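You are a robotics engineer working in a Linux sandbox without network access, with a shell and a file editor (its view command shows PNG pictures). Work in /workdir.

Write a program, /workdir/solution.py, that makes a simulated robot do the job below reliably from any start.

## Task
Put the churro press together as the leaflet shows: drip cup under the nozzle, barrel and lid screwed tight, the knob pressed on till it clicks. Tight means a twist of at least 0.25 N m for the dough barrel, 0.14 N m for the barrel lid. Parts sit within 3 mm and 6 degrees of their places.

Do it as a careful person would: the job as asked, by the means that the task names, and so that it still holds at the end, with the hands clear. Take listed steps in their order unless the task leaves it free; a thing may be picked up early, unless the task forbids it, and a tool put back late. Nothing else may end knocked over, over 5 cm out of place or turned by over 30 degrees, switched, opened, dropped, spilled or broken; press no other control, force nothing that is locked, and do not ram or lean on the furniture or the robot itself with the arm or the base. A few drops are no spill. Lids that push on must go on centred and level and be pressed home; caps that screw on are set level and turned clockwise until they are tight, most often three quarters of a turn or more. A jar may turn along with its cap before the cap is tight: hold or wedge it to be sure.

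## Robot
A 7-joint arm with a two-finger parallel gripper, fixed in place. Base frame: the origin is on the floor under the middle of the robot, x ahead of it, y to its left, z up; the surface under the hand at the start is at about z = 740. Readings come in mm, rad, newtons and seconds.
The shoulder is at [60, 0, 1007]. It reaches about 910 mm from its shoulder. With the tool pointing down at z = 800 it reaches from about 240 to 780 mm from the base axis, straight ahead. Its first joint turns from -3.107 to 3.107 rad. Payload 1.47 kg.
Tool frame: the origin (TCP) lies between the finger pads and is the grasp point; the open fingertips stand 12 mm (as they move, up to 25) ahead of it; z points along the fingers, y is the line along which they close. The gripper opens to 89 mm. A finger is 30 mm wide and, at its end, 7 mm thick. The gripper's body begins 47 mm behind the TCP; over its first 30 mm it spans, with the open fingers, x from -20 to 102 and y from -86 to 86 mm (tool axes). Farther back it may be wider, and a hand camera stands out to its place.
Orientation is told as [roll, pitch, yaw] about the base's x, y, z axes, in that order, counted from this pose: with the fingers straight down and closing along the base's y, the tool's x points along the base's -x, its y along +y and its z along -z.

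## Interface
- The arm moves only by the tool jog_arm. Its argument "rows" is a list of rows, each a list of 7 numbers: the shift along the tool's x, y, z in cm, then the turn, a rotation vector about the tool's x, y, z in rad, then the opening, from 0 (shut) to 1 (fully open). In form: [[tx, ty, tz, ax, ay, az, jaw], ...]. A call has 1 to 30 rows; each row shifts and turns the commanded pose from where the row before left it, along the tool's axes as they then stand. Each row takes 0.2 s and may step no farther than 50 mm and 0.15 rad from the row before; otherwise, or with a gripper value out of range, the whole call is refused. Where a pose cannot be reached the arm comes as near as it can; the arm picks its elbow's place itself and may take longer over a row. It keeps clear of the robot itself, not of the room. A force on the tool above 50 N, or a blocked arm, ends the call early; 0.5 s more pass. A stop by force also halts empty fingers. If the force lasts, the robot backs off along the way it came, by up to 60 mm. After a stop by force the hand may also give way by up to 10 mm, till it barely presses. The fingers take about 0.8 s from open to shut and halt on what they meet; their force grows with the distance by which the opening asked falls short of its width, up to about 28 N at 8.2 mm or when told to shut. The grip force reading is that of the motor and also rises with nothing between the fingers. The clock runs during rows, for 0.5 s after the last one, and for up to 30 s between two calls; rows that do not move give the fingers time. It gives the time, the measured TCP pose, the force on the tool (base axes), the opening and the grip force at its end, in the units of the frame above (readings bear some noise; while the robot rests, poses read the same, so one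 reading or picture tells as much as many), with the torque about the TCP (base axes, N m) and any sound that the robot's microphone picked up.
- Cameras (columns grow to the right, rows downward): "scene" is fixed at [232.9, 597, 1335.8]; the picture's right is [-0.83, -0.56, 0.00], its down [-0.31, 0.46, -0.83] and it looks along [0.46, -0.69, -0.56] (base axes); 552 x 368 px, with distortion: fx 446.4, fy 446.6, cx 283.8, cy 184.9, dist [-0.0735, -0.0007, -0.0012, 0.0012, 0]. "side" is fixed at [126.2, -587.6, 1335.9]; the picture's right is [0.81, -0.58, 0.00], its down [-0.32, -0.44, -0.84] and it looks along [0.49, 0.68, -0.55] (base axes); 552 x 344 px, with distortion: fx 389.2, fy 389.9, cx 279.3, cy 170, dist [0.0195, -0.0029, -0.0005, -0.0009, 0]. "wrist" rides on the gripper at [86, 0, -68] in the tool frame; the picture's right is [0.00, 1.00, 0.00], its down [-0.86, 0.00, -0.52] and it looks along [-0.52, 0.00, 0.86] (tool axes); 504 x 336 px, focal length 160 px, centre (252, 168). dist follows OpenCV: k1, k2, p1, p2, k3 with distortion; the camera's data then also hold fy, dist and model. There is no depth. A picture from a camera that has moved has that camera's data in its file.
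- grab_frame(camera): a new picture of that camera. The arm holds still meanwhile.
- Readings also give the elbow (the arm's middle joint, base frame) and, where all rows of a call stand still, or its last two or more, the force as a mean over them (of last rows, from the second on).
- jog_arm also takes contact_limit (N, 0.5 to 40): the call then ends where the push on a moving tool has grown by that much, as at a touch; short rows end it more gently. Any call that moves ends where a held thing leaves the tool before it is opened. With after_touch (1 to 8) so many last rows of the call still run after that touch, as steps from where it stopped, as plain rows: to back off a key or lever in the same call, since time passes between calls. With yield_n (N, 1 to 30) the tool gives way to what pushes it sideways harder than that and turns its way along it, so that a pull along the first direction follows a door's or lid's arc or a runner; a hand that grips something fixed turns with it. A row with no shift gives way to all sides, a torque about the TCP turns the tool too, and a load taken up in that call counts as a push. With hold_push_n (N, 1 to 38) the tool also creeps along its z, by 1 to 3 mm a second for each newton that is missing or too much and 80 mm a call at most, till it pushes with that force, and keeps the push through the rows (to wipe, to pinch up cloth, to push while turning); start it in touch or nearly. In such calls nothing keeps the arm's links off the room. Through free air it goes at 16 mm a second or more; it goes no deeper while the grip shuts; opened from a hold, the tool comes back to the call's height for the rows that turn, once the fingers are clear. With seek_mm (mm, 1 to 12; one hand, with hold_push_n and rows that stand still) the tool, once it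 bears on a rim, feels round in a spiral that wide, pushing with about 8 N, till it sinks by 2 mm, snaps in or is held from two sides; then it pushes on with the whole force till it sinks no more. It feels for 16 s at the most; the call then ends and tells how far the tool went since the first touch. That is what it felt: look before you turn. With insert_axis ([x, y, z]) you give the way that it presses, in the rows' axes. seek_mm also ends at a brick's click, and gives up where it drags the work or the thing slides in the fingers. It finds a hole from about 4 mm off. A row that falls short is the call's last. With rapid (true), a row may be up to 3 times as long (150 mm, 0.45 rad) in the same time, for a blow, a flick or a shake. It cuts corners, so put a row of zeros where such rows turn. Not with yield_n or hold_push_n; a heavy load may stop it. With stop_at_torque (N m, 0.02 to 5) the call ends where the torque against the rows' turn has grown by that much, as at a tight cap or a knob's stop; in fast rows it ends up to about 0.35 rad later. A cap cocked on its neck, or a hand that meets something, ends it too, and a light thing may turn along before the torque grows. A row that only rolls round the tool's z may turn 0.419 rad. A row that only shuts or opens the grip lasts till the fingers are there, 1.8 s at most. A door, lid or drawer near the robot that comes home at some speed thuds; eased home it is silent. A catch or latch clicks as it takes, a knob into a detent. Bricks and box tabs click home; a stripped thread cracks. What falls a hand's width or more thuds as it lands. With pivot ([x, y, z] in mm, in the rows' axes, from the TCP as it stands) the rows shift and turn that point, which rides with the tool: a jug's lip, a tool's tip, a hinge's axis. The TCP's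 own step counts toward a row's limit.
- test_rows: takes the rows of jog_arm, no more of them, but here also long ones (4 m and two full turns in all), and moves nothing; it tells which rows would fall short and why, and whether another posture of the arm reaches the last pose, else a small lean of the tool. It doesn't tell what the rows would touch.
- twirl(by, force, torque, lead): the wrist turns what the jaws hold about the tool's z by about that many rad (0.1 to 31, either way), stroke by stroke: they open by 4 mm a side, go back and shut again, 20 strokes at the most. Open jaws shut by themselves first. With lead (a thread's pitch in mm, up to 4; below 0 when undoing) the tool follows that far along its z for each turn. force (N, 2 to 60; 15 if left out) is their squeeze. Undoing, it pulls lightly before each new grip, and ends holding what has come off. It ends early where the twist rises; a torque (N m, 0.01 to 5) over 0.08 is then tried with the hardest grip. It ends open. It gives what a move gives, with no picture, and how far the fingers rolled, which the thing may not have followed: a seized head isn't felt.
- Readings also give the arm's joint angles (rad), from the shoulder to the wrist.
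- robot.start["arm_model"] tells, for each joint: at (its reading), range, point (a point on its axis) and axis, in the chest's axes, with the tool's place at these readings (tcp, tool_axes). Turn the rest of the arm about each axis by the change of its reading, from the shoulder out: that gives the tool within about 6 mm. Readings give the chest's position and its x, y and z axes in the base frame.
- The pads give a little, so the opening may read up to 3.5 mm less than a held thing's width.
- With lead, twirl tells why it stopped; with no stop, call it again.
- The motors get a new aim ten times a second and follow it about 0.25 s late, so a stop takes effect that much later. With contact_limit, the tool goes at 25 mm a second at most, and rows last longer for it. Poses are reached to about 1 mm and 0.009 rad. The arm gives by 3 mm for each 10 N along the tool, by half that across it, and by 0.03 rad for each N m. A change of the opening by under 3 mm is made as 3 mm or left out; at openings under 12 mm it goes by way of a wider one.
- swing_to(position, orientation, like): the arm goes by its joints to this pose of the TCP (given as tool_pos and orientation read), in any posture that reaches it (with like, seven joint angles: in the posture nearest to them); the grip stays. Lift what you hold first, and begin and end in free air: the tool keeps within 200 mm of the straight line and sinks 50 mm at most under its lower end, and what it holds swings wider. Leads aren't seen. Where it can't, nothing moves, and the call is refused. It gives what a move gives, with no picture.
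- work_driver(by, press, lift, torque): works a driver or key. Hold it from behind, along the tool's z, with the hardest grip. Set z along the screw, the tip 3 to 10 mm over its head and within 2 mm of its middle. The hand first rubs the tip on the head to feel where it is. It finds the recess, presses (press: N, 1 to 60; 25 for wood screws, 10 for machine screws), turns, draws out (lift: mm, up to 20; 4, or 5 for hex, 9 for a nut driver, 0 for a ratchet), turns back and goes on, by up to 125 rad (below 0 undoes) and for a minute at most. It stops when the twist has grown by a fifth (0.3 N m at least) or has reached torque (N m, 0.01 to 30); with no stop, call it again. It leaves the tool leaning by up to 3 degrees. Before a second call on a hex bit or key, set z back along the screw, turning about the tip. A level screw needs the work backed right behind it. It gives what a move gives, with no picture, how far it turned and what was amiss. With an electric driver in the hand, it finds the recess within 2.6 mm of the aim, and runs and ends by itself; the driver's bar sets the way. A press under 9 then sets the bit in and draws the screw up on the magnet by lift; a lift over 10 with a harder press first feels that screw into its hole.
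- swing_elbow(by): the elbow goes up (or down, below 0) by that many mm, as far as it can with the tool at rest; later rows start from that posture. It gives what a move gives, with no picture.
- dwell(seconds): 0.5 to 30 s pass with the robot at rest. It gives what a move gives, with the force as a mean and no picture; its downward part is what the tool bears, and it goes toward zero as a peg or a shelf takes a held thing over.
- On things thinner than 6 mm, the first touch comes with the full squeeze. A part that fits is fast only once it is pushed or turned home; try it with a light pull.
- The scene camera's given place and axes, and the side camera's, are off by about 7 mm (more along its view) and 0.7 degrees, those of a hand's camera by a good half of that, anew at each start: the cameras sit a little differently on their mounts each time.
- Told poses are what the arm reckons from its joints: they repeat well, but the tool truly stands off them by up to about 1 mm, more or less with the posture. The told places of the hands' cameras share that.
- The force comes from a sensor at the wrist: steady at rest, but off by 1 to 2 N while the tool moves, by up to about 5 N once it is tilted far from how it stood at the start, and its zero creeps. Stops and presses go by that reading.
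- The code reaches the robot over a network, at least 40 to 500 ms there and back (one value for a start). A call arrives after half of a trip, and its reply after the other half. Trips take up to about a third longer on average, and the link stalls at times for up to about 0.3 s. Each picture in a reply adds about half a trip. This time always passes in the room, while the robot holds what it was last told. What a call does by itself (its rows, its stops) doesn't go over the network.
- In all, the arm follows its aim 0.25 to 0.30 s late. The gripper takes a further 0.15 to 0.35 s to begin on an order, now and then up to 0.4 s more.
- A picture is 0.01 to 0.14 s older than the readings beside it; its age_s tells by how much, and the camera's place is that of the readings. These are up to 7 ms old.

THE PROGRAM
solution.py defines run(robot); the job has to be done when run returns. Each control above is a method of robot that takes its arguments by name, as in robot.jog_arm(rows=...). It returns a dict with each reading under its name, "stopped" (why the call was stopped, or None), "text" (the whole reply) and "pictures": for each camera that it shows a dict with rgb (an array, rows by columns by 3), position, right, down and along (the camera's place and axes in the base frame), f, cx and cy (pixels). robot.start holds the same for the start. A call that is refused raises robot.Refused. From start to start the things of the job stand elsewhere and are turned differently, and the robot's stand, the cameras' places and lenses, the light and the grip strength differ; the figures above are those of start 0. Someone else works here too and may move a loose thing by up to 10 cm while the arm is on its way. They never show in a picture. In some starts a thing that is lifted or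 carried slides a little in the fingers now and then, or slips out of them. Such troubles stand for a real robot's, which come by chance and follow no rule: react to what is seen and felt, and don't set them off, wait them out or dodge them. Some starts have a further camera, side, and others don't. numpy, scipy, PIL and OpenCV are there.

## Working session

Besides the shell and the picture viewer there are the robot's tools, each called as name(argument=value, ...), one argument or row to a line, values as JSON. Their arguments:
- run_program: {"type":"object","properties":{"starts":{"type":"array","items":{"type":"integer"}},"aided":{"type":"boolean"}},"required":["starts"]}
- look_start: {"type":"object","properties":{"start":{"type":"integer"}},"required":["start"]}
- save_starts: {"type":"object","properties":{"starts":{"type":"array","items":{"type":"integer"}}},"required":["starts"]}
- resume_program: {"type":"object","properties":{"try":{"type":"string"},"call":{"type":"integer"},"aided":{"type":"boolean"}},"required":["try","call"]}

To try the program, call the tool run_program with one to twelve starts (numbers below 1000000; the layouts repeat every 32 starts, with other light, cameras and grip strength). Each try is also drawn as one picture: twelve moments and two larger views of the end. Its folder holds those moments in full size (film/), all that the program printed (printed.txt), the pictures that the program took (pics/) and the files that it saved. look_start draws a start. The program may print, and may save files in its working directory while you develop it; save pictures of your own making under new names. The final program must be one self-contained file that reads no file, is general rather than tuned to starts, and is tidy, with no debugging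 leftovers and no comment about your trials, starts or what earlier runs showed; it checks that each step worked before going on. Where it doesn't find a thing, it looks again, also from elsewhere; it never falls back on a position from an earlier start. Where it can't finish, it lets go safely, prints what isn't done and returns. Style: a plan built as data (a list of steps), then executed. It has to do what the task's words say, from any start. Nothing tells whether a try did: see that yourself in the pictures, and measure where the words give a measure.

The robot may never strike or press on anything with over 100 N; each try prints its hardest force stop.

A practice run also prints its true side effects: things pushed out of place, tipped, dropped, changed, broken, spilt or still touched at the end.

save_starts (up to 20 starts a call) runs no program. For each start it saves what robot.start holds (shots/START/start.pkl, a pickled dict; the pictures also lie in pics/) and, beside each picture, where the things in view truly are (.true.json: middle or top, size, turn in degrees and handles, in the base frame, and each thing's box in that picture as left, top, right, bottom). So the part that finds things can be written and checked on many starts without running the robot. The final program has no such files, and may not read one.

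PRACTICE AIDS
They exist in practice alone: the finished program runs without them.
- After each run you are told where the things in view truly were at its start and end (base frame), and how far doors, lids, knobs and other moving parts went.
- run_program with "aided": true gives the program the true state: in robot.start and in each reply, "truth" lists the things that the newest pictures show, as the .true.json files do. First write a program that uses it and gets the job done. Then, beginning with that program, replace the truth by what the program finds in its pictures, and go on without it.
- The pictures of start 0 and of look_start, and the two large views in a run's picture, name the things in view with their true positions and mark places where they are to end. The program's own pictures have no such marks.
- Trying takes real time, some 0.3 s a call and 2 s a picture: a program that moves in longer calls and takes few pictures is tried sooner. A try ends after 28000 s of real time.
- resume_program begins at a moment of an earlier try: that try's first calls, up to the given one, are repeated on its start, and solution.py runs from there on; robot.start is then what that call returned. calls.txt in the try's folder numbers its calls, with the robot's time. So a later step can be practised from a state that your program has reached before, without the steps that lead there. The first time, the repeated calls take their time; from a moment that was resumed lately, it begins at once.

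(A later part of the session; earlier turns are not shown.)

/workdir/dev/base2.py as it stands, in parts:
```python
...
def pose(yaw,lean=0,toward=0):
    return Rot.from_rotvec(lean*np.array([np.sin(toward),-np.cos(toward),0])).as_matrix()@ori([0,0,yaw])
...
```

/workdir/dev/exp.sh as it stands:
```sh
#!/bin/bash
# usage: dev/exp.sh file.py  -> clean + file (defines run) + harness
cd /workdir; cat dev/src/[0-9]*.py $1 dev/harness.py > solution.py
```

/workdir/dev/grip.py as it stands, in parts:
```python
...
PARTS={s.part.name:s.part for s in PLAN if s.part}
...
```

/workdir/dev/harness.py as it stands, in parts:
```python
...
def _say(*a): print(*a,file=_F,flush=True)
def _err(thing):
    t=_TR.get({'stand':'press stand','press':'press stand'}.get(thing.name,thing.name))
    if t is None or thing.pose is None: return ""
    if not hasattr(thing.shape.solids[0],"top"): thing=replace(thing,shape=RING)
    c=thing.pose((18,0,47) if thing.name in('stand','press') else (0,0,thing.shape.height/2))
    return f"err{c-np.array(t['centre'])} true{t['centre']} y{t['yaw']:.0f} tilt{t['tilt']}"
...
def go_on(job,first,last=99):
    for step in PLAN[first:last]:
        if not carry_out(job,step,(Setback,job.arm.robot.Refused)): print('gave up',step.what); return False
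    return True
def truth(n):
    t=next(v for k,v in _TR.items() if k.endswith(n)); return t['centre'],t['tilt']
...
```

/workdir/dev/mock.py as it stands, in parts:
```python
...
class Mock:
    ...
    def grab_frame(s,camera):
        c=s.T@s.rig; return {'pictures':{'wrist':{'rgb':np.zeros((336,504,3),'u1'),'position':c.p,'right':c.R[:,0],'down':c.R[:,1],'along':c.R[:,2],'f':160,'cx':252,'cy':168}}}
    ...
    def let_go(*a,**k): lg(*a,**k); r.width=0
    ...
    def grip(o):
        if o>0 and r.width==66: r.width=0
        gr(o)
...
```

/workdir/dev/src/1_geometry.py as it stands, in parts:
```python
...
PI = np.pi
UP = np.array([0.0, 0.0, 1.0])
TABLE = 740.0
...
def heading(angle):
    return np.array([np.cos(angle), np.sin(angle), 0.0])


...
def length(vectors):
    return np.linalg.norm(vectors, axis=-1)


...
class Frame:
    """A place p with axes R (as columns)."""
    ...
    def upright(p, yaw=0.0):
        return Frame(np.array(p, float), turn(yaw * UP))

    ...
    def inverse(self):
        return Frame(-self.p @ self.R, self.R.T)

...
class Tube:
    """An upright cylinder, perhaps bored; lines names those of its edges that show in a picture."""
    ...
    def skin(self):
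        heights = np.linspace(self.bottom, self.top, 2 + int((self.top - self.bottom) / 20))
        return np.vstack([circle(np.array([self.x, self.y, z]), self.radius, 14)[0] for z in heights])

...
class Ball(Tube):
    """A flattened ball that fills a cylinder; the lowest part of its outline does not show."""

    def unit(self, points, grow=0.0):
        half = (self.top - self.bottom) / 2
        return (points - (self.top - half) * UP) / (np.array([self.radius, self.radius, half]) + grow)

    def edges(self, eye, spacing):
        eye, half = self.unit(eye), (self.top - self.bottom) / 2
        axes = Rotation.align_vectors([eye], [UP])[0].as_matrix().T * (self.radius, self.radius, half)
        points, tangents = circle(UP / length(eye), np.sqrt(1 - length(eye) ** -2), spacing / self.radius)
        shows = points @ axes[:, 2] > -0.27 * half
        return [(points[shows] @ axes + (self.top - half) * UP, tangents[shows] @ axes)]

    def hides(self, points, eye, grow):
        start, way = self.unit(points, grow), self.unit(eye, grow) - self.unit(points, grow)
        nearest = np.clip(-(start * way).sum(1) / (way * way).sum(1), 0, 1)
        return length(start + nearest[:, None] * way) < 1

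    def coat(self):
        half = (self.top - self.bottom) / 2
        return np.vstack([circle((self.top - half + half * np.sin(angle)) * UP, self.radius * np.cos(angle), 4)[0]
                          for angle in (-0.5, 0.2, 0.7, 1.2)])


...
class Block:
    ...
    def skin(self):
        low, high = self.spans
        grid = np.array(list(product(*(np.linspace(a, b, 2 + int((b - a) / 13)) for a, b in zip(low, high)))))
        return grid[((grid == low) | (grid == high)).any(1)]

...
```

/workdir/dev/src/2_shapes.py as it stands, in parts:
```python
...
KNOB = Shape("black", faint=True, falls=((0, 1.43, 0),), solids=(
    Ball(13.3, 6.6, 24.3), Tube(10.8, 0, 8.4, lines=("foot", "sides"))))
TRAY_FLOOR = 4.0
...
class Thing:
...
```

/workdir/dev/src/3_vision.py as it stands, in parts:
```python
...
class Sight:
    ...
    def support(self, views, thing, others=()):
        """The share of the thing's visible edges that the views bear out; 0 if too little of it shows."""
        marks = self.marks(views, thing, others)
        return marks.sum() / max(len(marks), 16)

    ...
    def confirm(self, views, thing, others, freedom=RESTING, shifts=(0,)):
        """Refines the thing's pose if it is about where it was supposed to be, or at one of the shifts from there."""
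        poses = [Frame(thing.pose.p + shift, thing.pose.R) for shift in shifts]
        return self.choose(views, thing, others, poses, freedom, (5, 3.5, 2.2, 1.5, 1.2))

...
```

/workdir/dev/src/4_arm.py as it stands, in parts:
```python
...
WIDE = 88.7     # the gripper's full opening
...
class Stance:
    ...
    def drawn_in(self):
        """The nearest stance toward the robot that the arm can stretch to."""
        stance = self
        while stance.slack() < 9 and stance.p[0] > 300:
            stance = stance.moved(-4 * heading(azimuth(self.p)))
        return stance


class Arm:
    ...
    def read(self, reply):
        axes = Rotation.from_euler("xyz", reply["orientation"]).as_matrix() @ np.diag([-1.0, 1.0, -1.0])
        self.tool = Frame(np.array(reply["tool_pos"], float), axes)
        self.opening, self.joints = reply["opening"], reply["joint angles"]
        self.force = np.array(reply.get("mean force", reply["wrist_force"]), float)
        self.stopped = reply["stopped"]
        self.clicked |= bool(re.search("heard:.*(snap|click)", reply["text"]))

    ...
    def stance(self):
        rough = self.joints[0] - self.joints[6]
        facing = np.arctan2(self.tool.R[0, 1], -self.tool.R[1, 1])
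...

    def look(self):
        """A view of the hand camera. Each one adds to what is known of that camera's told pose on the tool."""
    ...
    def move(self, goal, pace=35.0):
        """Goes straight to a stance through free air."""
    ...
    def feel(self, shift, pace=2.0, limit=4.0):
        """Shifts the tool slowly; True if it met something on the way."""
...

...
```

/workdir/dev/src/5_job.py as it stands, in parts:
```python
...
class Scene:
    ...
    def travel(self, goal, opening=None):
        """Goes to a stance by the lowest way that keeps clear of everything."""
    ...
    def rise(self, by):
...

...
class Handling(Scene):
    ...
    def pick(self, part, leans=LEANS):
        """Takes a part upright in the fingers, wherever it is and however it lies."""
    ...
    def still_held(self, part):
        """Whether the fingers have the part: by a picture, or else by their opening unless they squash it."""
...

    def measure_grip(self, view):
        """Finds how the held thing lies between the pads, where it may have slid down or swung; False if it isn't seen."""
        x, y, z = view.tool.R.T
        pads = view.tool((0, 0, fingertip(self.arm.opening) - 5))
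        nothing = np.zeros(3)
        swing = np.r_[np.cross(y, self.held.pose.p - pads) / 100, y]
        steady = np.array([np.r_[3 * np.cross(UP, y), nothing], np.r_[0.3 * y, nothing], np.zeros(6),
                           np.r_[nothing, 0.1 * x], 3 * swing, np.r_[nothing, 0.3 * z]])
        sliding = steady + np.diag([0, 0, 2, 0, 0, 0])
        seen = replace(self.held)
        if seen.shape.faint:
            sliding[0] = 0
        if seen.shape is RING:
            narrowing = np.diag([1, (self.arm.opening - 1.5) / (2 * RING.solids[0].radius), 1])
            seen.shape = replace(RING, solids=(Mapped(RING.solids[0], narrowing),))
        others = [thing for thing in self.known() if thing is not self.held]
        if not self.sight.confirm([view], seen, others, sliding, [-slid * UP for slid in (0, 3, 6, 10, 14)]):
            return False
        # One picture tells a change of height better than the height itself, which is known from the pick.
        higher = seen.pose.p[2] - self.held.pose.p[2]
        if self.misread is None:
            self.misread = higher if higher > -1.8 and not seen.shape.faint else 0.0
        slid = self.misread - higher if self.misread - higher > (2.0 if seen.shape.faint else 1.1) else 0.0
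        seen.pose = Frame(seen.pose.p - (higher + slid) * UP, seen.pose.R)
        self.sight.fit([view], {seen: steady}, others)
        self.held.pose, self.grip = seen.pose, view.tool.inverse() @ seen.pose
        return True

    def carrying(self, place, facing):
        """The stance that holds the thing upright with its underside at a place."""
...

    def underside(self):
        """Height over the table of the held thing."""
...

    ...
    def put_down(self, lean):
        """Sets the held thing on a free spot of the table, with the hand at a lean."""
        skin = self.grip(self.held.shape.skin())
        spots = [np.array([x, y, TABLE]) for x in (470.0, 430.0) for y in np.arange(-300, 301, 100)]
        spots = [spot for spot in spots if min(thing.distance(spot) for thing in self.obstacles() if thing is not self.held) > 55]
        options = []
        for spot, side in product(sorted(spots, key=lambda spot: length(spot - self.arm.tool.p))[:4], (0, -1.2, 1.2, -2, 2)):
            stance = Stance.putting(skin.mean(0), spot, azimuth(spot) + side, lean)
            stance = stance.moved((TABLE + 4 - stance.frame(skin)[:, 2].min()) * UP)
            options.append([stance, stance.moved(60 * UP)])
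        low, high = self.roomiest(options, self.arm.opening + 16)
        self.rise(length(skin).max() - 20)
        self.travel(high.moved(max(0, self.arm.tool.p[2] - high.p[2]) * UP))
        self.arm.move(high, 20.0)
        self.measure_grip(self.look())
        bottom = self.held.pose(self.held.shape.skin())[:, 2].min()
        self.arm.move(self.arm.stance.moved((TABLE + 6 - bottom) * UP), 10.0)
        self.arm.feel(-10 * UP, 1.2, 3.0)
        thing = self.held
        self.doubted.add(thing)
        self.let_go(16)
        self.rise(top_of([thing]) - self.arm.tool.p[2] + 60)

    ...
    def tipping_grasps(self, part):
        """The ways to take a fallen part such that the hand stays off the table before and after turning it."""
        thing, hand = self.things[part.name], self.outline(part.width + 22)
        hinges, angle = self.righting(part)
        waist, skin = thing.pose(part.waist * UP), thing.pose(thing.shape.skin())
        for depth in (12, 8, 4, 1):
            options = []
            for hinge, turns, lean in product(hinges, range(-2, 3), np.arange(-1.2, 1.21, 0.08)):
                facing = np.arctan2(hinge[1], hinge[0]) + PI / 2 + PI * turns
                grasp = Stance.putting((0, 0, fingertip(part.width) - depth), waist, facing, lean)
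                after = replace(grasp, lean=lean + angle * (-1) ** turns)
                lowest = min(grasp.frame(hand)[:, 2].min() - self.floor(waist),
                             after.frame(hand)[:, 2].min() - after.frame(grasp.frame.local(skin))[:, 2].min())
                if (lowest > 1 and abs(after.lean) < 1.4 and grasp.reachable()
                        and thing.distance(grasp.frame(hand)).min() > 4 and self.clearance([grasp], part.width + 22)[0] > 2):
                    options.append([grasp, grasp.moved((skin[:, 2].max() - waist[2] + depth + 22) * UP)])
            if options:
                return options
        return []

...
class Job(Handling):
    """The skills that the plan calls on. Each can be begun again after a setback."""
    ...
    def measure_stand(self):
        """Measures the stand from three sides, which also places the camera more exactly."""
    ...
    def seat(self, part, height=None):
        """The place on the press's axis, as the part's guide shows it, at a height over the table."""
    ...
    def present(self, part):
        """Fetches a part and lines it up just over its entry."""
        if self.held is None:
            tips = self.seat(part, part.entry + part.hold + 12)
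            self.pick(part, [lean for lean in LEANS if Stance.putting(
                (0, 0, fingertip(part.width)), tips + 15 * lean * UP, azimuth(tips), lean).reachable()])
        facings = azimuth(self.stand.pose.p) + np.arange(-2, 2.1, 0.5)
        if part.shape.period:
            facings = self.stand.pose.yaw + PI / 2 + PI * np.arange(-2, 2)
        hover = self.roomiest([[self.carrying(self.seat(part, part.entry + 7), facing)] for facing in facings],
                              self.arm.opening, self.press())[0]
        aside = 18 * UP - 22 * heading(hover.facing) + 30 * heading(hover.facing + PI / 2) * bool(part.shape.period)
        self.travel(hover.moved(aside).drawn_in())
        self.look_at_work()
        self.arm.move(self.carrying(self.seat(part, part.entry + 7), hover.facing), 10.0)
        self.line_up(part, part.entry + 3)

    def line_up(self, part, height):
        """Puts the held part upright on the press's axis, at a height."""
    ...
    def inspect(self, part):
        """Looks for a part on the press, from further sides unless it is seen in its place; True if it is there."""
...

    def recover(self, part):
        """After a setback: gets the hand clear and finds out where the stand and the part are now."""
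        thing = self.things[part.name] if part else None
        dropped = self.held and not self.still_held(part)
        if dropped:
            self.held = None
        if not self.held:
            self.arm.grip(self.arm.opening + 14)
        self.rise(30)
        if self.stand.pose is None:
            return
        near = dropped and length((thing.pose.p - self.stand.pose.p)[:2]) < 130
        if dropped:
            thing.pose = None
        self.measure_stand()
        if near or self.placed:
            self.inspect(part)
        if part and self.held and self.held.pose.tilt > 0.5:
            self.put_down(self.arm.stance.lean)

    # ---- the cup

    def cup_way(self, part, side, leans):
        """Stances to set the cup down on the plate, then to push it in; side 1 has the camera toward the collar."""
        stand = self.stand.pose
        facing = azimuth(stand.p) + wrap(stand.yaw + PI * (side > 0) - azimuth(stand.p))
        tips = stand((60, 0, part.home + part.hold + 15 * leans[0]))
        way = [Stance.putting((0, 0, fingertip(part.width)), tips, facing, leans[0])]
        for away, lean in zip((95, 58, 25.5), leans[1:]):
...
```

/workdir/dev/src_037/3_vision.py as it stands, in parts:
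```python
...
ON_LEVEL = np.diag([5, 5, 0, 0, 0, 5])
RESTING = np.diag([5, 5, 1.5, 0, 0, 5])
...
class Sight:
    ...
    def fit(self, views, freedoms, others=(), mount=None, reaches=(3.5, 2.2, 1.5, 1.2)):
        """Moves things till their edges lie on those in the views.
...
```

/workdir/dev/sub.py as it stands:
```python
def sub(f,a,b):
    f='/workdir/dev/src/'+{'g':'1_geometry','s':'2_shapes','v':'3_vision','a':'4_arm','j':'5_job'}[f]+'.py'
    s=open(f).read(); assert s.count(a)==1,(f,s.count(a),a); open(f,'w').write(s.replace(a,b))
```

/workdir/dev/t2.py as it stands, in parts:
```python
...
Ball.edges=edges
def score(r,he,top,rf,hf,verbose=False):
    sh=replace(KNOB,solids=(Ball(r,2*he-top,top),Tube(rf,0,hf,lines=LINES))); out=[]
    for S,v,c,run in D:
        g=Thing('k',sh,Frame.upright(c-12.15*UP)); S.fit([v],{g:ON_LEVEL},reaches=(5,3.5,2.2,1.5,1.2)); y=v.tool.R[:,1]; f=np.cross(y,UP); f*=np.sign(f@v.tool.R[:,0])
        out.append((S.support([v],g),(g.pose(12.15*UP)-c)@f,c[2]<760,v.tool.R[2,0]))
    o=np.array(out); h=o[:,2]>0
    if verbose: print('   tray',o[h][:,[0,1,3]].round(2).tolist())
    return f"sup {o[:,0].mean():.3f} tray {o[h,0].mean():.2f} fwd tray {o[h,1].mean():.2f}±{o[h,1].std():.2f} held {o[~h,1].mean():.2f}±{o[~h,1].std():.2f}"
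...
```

```bash
cd /workdir && for r in 037_start3 037_start4 037_start6 037_start8 037_start5; do echo "-- $r"; awk '/== insert/{n=$0} /seek_mm/{print n; print p; print; getline; print} {if($0~/^#.*jog/)p=$0}' runs/$r/log.txt | cut -c1-215; done; for r in 037_start5 037_start9; do awk '/== insert top knob/{f=1} /== inspect/{f=0} f' runs/$r/log.txt | cut -c1-190; done
```

```text
-- 037_start3
== insert top knob
#250 jog_8 {'contact_limit': 4.0} t526.2 [666.9, -94.7, 1019.2] [0.004, 0.173, 2.986] F[0.5, 1.1, -0.1] o25.7 g27.8 stopped in row 8: the force on the tool changed by as much as was asked; the commanded pose now lie
#252 jog_5 {'hold_push_n': 8, 'seek_mm': 3} t531.6 [666.8, -94.8, 1014.9] [0.004, 0.18, 2.988] F[-1.64, 1.73, 6.24] o25.7 g27.6 stopped in row 5: it sank and bears again, or is held from two sides; the commanded pos
#253 jog_3 {'contact_limit': 4.0} t532.8 [666.8, -94.9, 1014.7] [0.003, 0.183, 2.988] F[-1.2, 1.2, 4.1] o25.7 g27.7  
-- 037_start4
== insert top knob
#237 jog_8 {'contact_limit': 4.0} t477.5 [658.5, -30.4, 1016.7] [-0.002, -0.016, 3.085] F[-1.0, 0.4, 0.2] o25.5 g28.0 stopped in row 8: the force on the tool changed by as much as was asked; the commanded pose now l
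#239 jog_5 {'hold_push_n': 8, 'seek_mm': 3} t495.0 [657.1, -28.8, 1012.1] [0.006, -0.01, 3.101] F[-3.39, -0.11, 7.52] o25.5 g27.1  ['the tool went since the first touch: [-1.3, 1.6, -4.9]']
#240 jog_3 {'contact_limit': 4.0} t496.5 [657.1, -28.7, 1012.2] [0.007, -0.009, 3.088] F[-1.3, -1.7, 1.4] o25.5 g27.3 stopped in row 3: the force on the tool changed by as much as was asked; the commanded pose now l
-- 037_start6
== insert top knob
#224 jog_8 {'contact_limit': 4.0} t474.2 [673.3, -37.0, 1017.7] [-0.005, 0.079, 3.083] F[-0.3, 0.0, 0.1] o25.6 g28.2 stopped in row 8: the force on the tool changed by as much as was asked; the commanded pose now li
#226 jog_5 {'hold_push_n': 8, 'seek_mm': 3} t477.1 [673.3, -37.6, 1013.5] [0.0, 0.084, 3.084] F[-0.88, 0.29, 4.36] o25.6 g27.4 stopped in row 5: it sank and bears again, or is held from two sides; the commanded pose
#227 jog_3 {'contact_limit': 4.0} t478.4 [673.4, -37.6, 1013.2] [0.0, 0.089, 3.084] F[-1.9, 0.3, 5.5] o25.6 g27.6  
-- 037_start8
== insert top knob
#223 jog_8 {'contact_limit': 4.0} t509.0 [652.2, -79.7, 1017.3] [0.002, 0.089, 3.012] F[-0.4, 0.0, 0.8] o25.5 g27.1 stopped in row 8: the force on the tool changed by as much as was asked; the commanded pose now lie
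#225 jog_5 {'hold_push_n': 8, 'seek_mm': 3} t527.2 [653.4, -79.3, 1012.3] [-0.004, 0.095, 3.013] F[-2.34, -0.1, 7.8] o25.5 g28.1  ['the tool went since the first touch: [0.4, 0.2, -5.0]']
#226 jog_3 {'contact_limit': 4.0} t528.6 [653.8, -79.5, 1012.4] [-0.003, 0.098, 3.011] F[-8.0, 0.6, 12.0] o25.5 g27.6  
-- 037_start5
== insert top knob
#249 jog_8 {'contact_limit': 4.0} t574.7 [652.9, 70.9, 1011.9] [0.002, -0.004, -3.028] F[0.8, 0.7, -0.5] o25.5 g27.7  
#250 jog_3 {'contact_limit': 4.0} t576.2 [653.4, 70.7, 1011.5] [0.002, -0.002, -3.028] F[0.7, 0.4, 2.5] o25.5 g27.5  
== let_go 
#251 jog_1  t577.7 [653.4, 70.4, 1009.2] [0.003, -0.01, -3.028] F[0.65, 0.65, 0.6] o42.0 g0.1  
#252 jog_4  t579.4 [653.2, 70.4, 1040.0] [0.003, -0.008, -3.028] F[0.6, 0.7, -0.6] o42.0 g0.0  
#253 jog_1  t581.1 [652.9, 70.2, 1039.2] [-0.004, -0.007, -3.028] F[0.57, 0.8, -0.62] o0.0 g22.1  
#254 jog_2  t582.4 [654.1, 70.9, 1039.2] [0.002, 0.0, -3.019] F[0.6, 0.8, -0.8] o0.0 g22.8  
#255 jog_11 {'contact_limit': 4.0} t585.3 [653.9, 71.2, 1031.5] [0.002, 0.0, -3.019] F[0.5, 0.7, 0.1] o0.0 g22.0 stopped in row 10: the force on the tool changed by as much as was asked; the
#256 jog_4  t587.0 [654.3, 71.2, 1031.5] [0.002, 0.005, -3.021] F[-0.58, 0.36, 7.11] o0.0 g22.7  
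#257 jog_4  t588.6 [654.4, 70.9, 1031.4] [0.002, 0.012, -3.019] F[-2.85, 0.76, 14.11] o0.0 g21.7  
#258 jog_4  t590.3 [654.4, 71.0, 1031.3] [0.002, 0.016, -3.021] F[-4.49, 0.07, 21.17] o0.0 g22.1  
#259 jog_4  t592.0 [654.3, 71.1, 1031.2] [0.004, 0.021, -3.021] F[-6.54, -0.52, 28.59] o0.0 g21.6  
#260 jog_4  t593.7 [654.1, 71.0, 1030.4] [0.003, 0.023, -3.02] F[-10.0, -0.73, 34.12] o0.0 g21.9  ['heard: snap']
#261 jog_5  t595.5 [654.2, 71.0, 1031.2] [0.002, 0.0, -3.019] F[0.6, 0.7, -0.5] o0.0 g22.6  
#262 jog_4  t597.2 [653.3, 70.3, 1045.3] [0.002, 0.002, -3.019] F[0.4, 0.5, -0.5] o0.0 g22.9  
== insert top knob
#234 jog_8 {'contact_limit': 4.0} t528.8 [658.9, -113.4, 1015.6] [0.0, 0.265, 2.957] F[0.0, 0.0, 0.0] o25.7 g27.9  
#235 jog_4 {'contact_limit': 4.0} t530.8 [659.1, -113.5, 1014.2] [0.0, 0.265, 2.957] F[-0.2, -0.2, 1.0] o25.7 g28.3 stopped in row 4: the force on the tool changed by as much as was asked; t
== let_go 
#236 jog_1  t532.2 [659.2, -113.5, 1014.1] [0.0, 0.265, 2.957] F[0.0, -0.14, 0.4] o42.0 g0.1  
#237 jog_4  t533.8 [659.0, -113.2, 1039.2] [0.0, 0.265, 2.957] F[0.3, 0.2, 0.2] o42.0 g0.0  
#238 jog_1  t535.5 [659.0, -113.2, 1039.1] [0.0, 0.265, 2.957] F[0.15, 0.16, 0.16] o0.0 g21.1  
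#239 jog_4  t537.1 [668.0, -116.2, 1038.6] [-0.004, 0.002, 2.956] F[-0.2, 0.3, 0.1] o0.0 g20.9  
#240 jog_11 {'contact_limit': 4.0} t539.8 [668.4, -116.0, 1031.6] [-0.004, 0.002, 2.956] F[-0.3, 0.1, 1.2] o0.0 g21.2 stopped in row 10: the force on the tool changed by as much as was asked
#241 jog_4  t541.4 [668.9, -116.1, 1031.8] [-0.003, 0.009, 2.957] F[-1.46, 0.07, 7.57] o0.0 g22.3  
#242 jog_4  t543.1 [668.9, -116.0, 1031.7] [-0.002, 0.009, 2.957] F[-3.57, 0.4, 14.55] o0.0 g21.4  
#243 jog_4  t544.7 [668.7, -115.8, 1030.4] [-0.002, 0.012, 2.956] F[-5.24, 0.6, 20.66] o0.0 g21.6  ['heard: snap']
#244 jog_5  t546.5 [668.4, -115.8, 1031.4] [-0.002, -0.002, 2.957] F[-0.1, 0.0, 0.1] o0.0 g20.9  
#245 jog_4  t548.1 [668.3, -115.8, 1044.5] [-0.002, 0.0, 2.948] F[-0.1, 0.1, 0.1] o0.0 g21.4  
```

```bash
cd /workdir && python - <<'E'
s=open('dev/t2.py').read(); s=s[:s.index("def score")]
s+='''
def score(r,he,top,rf,hf):
    sh=replace(KNOB,solids=(Ball(r,2*he-top,top),Tube(rf,0,hf,lines=('foot','sides')))); out=[]; rng=np.random.default_rng(1)
    for S,v,c,run in D*3:
        g=Thing('k',sh,Frame.upright(c-12.15*UP+rng.normal(size=3)*(1.3,1.3,1.3*(c[2]<760)))); S.fit([v],{g:RESTING if c[2]<760 else ON_LEVEL},reaches=(5,3.5,2.2,1.5,1.2)); s=S.support([v],g)
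        g.pose=Frame(np.r_[g.pose.p[:2],c[2]-12.15],g.pose.R); S.fit([v],{g:ON_LEVEL}); y=v.tool.R[:,1]; f=np.cross(y,UP); f*=np.sign(f@v.tool.R[:,0])
        out.append((s,(g.pose(12.15*UP)-c)@f,c[2]<760))
    o=np.array(out); h=o[:,2]>0
    return f"sup tray {np.percentile(o[h,0],[0,10,50])} held {np.percentile(o[~h,0],[0,10,50])} fwd tray {np.percentile(o[h,1],[0,10,50,90,100])} held {np.percentile(o[~h,1],[0,10,50,90,100])}"
if sys.argv[1]=='0':
    CUT,EQ=-.27,0; print('old',score(13.3,15.45,24.3,10.8,8.4))
    CUT,EQ=0,0; print('noeq',score(13.1,16.5,24.3,10.8,8.4))
else:
    CUT,EQ=0,1; print('new',score(12.95,17,24.3,10.8,8.4))
    CUT,EQ=-.15,1; print('new2',score(12.95,17,24.3,10.8,8.4))
'''
open('dev/t2.py','w').write(s)
E
(python dev/t2.py 0 > /tmp/o1 & python dev/t2.py 1 > /tmp/o2; wait); cat /tmp/o1 /tmp/o2
```

```text
56
old sup tray [0.27 0.37 0.63] held [0.37 0.51 0.74] fwd tray [-3.94 -2.28 -0.15  0.64  0.89] held [-1.73 -1.28 -0.03  0.66  1.15]
noeq sup tray [0.35 0.48 0.71] held [0.55 0.63 0.81] fwd tray [-6.31 -0.79  0.16  0.81  1.05] held [-1.37 -0.94  0.1   0.72  1.25]
56
new sup tray [0.34 0.42 0.63] held [0.32 0.55 0.66] fwd tray [-2.25 -1.37  0.14  0.69  0.92] held [-1.26 -0.88  0.2   0.84  3.06]
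new2 sup tray [0.29 0.39 0.63] held [0.34 0.55 0.65] fwd tray [-3.58 -1.89  0.01  0.64  0.89] held [-1.27 -0.9   0.18  0.87  3.23]
```

```bash
cd /workdir && cat >> dev/sub.py <<'E'
def cut(f,a,b,new):
    p='/workdir/dev/src/'+{'g':'1_geometry','s':'2_shapes','v':'3_vision','a':'4_arm','j':'5_job'}[f]+'.py'
    s=open(p).read(); i=s.index(a); j=s.index(b,i) if b else len(s); open(p,'w').write(s[:i]+new+s[j:])
E
cat > dev/ed.py <<'E'
exec(open('/workdir/dev/sub.py').read())
sub('g','shows = points @ axes[:, 2] > -0.27 * half','shows = points @ axes[:, 2] > 0')
sub('g','the lowest part of its outline does not show','only the upper half of its outline shows')
sub('s','Ball(13.3, 6.6, 24.3)','Ball(13.1, 8.7, 24.3)')
sub('s','Tube(10.8, 0, 8.4, lines','Tube(10.8, 0, 10, lines')
sub('j','self.held.pose(self.held.shape.skin())','self.held.skin()')
sub('j','thing.pose(part.waist * UP), thing.pose(thing.shape.skin())','thing.pose(part.waist * UP), thing.skin()')
sub('j','''        if not self.sight.confirm([view], seen, others, sliding, [-slid * UP for slid in (0, 3, 6, 10, 14)]):
            return False
''','''        shifts = [-slid * UP for slid in (0, 3, 6, 10, 14)] + [ahead * np.cross(UP, y) for ahead in (-5, 5)]
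        if not self.sight.confirm([view], seen, others, sliding, shifts):
            return False
''')
sub('j','''        self.arm.move(self.carrying(self.seat(part, part.entry + 7), hover.facing), 10.0)
        self.line_up(part, part.entry + 3)
''','''        if part.shape.faint:
            self.gauge(part, hover.facing)
        self.arm.move(self.carrying(self.seat(part, part.entry + 7), hover.facing), 10.0)
        self.line_up(part, part.entry + 3)

    def gauge(self, part, facing):
        """Feels how far down the held part reaches, by touching the end of the rod beside its hole."""
        self.arm.move(self.carrying(self.seat(part, part.entry + 10) + 7 * heading(facing + PI / 2), facing), 8.0)
        if self.arm.feel(-16 * UP, 1.2, 2.5):
            pose = self.arm.tool @ self.grip
            line = pose(part.shape.height / 2 * UP) - (self.arm.tool @ self.arm.rigs[-1] @ self.sight.mount).p
            self.grip = self.arm.tool.inverse() @ Frame(pose.p + line / line[2] * (part.entry - self.underside()), pose.R)
        self.rise(7)
''')
cut('j','    def recover(self','    # ---- the cup','''    def recover(self, part):
        """After a setback: gets the hand clear and finds out where the stand and the part are now."""
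        thing = self.things[part.name] if part else None
        dropped = self.held and not self.still_held(part)
        if dropped:
            self.held = None
        if not self.held:
            self.arm.grip(self.arm.opening + 14)
        self.rise(30)
        if self.stand.pose is None:
            return
        near = dropped and length((thing.pose.p - self.stand.pose.p)[:2]) < 130
        if dropped:
            thing.pose = None
        self.measure_stand()
        if near or self.placed:
            self.inspect(part)
        if self.held and not (self.measure_grip(self.look()) and self.carrying(self.seat(part), 0.0).lean ** 2 < 0.4):
            self.put_down(self.arm.stance.lean)

''')
E
python dev/ed.py; python dev/grip.py 037 knob,lid,ring; cat > dev/e3.py <<'E'

import os
def run(robot):
    j=Job(robot,PARTS.values()); a=j.arm; go_on(j,0,1); seed=int(j.stand.pose.p[0]*7+j.stand.pose.p[1]*3); rng=np.random.default_rng(seed)
    names=NAMES[seed%len(NAMES)]
    for n in names:
        P=PARTS[n]; t=j.things[P.name]; _say('@@@@',n)
        try:
            j.pick(P,[0.0]); home=t.pose.p.copy(); share=rng.uniform(.2,.8); xy=t.pose.p[:2]*(1-share)+share*j.stand.pose.p[:2]-(rng.uniform(0,40),0)
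            h=max(P.entry,94)+25
            j.travel(j.carrying(np.r_[xy,TABLE+h],a.stance.facing).drawn_in()); a.grip(a.opening+14); a.grip(0)
            robot.dwell(seconds=2); robot.grab_frame(camera='scene'); fell=truth(n); c0=robot.n
        except Setback as e: print(n,'setup',e); a.grip(WIDE); j.held=None; j.rise(60); continue
        for k in range(3):
            try:
                j.recover(P); j.pick(P,[0.0,0.12,.24]); j.look(); break
            except (Setback,robot.Refused) as e: print('  ',e)
        print(n,'call',c0,'fell',fell,'->',truth(n),'held' if j.held else 'NOT HELD',_err(t)[:22] if j.held else '',robot.n-c0,'calls')
        if j.held:
            try:
                j.travel(j.carrying(np.r_[home[:2],TABLE+P.shape.rest+8],a.stance.facing)); a.feel(-12*UP,1.5,3); j.let_go(14); j.rise(P.shape.height)
            except Setback as e: print('back',e); return
        else: return
NAMES=[('barrel','lid','knob'),('plunger','knob','handle'),('lid','cup','barrel'),('knob','nozzle','plunger')]
E
python dev/surv.py 037_start1 037_start9 030_start20 030_start0 030_start17 030_start14; dev/exp.sh dev/e3.py; python dev/mock.py '[0,7,21]' 2>&1 | tail -5
```

```text
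sealing ring   n8 mean[-0.47 -0.04 -0.26] sd[0.32 0.42 0.5 ] max[0.88 0.72 1.38]
barrel lid     n8 mean[-0.2  -0.35  0.01] sd[0.44 0.46 0.36] max[0.78 1.3  0.66]
top knob       n7 mean[-0.15  0.09 -0.27] sd[0.45 0.44 0.44] max[0.76 0.84 1.13]
037_start1 n1 33s  cup:1.8/0.26 zzle:1.5/0.49 ring:1.1/0.32 rrel:1.8/0.39 nger:1.5/0.26  lid:1.1/0.28 ndle:0.8/0.39 knob:0.6/0.33 tand:1.2/0.56
037_start9 n1 23s  cup:0.7/0.26 zzle:1.1/0.55 ring:1.4/0.30 rrel:1.4/0.38 nger:1.2/0.25  lid:1.9/0.33 ndle:1.5/0.26 knob:2.4/0.28 tand:1.1/0.60
030_start20 n1 12s  cup:1.7/0.24 zzle:2.3/0.43 ring:2.2/0.32 rrel:2.0/0.42 nger:2.2/0.23  lid:1.9/0.34 ndle:1.3/0.42 knob:1.2/0.35 tand:1.7/0.57
030_start0 n1 11s  cup:0.7/0.28 zzle:0.6/0.50 ring:0.7/0.30 rrel:0.1/0.38 nger:0.5/0.23  lid:0.9/0.34 ndle:0.4/0.29 knob:1.4/0.36 tand:0.3/0.67
030_start17 n1 11s  cup:0.5/0.25 zzle:0.7/0.47 ring:0.7/0.31 rrel:0.9/0.43 nger:0.6/0.26  lid:0.7/0.34 ndle:1.3/0.35 knob:0.9/0.25 tand:1.1/0.68
030_start14 n1 12s  cup:0.2/0.26 zzle:0.9/0.50 ring:0.6/0.31 rrel:0.8/0.37 nger:0.9/0.23  lid:0.8/0.28 ndle:1.4/0.27 knob:0.4/0.32 tand:1.5/0.65
    ~~~~~~~~~^^^^^^^^^^^^^^^^^^^^^^^^^^^^^^^^^^^^^^^^^^^^^^^^^^^^^^^^^^^^^^^^^^^^^^^^^^^^^^^^^^^^^^^^^^^^^^^^^^^
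  File "/workdir/dev/src/5_job.py", line 199, in find
    if not self.sight.search(views, thing, self.known(), WORK_AREA, fallen, self.barred)]
           ~~~~~~~~~~~~~~~~~^^^^^^^^^^^^^^^^^^^^^^^^^^^^^^^^^^^^^^^^^^^^^^^^^^^^^^^^^^^^
TypeError: mock_run.<locals>.search() takes from 4 to 5 positional arguments but 6 were given
```

```bash
cd /workdir; ls; ls dev dev/src; wc -l dev/src/*; cat dev/build.sh dev/exp.sh
```

```text
dev
pics
runs
shots
solution.py
start0
dev:
a.png
b.png
base.py
base2.py
build.sh
c.png
cal.json
clean.py
col.py
e1.py
e2.py
e3.py
ed.py
exp.sh
fallen.py
g1.py
geo.py
grip.py
harness.py
lay.py
leaf.png
lg.sh
lib.py
m0.txt
m1.txt
m2.txt
m_scene.png
m_side.png
m_wrist.png
mock.py
mont.py
res.py
sh.py
slides.py
sm.sh
src
src_028
src_037
sub.py
surv.py
t.py
t1.py
t2.py
t3.py

dev/src:
1_geometry.py
2_shapes.py
3_vision.py
4_arm.py
5_job.py
  267 dev/src/1_geometry.py
  123 dev/src/2_shapes.py
  290 dev/src/3_vision.py
  182 dev/src/4_arm.py
  916 dev/src/5_job.py
 1778 total
#!/bin/bash
cd /workdir; cat dev/src/[0-9]*.py > dev/clean.py
if [ "$1" = final ]; then cp dev/clean.py solution.py; else cat dev/clean.py dev/harness.py > solution.py; fi
python -c "import ast;ast.parse(open('solution.py').read())" && python -m pyflakes dev/clean.py 2>/dev/null; wc -l solution.py
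#!/bin/bash
# usage: dev/exp.sh file.py  -> clean + file (defines run) + harness
cd /workdir; cat dev/src/[0-9]*.py $1 dev/harness.py > solution.py
```

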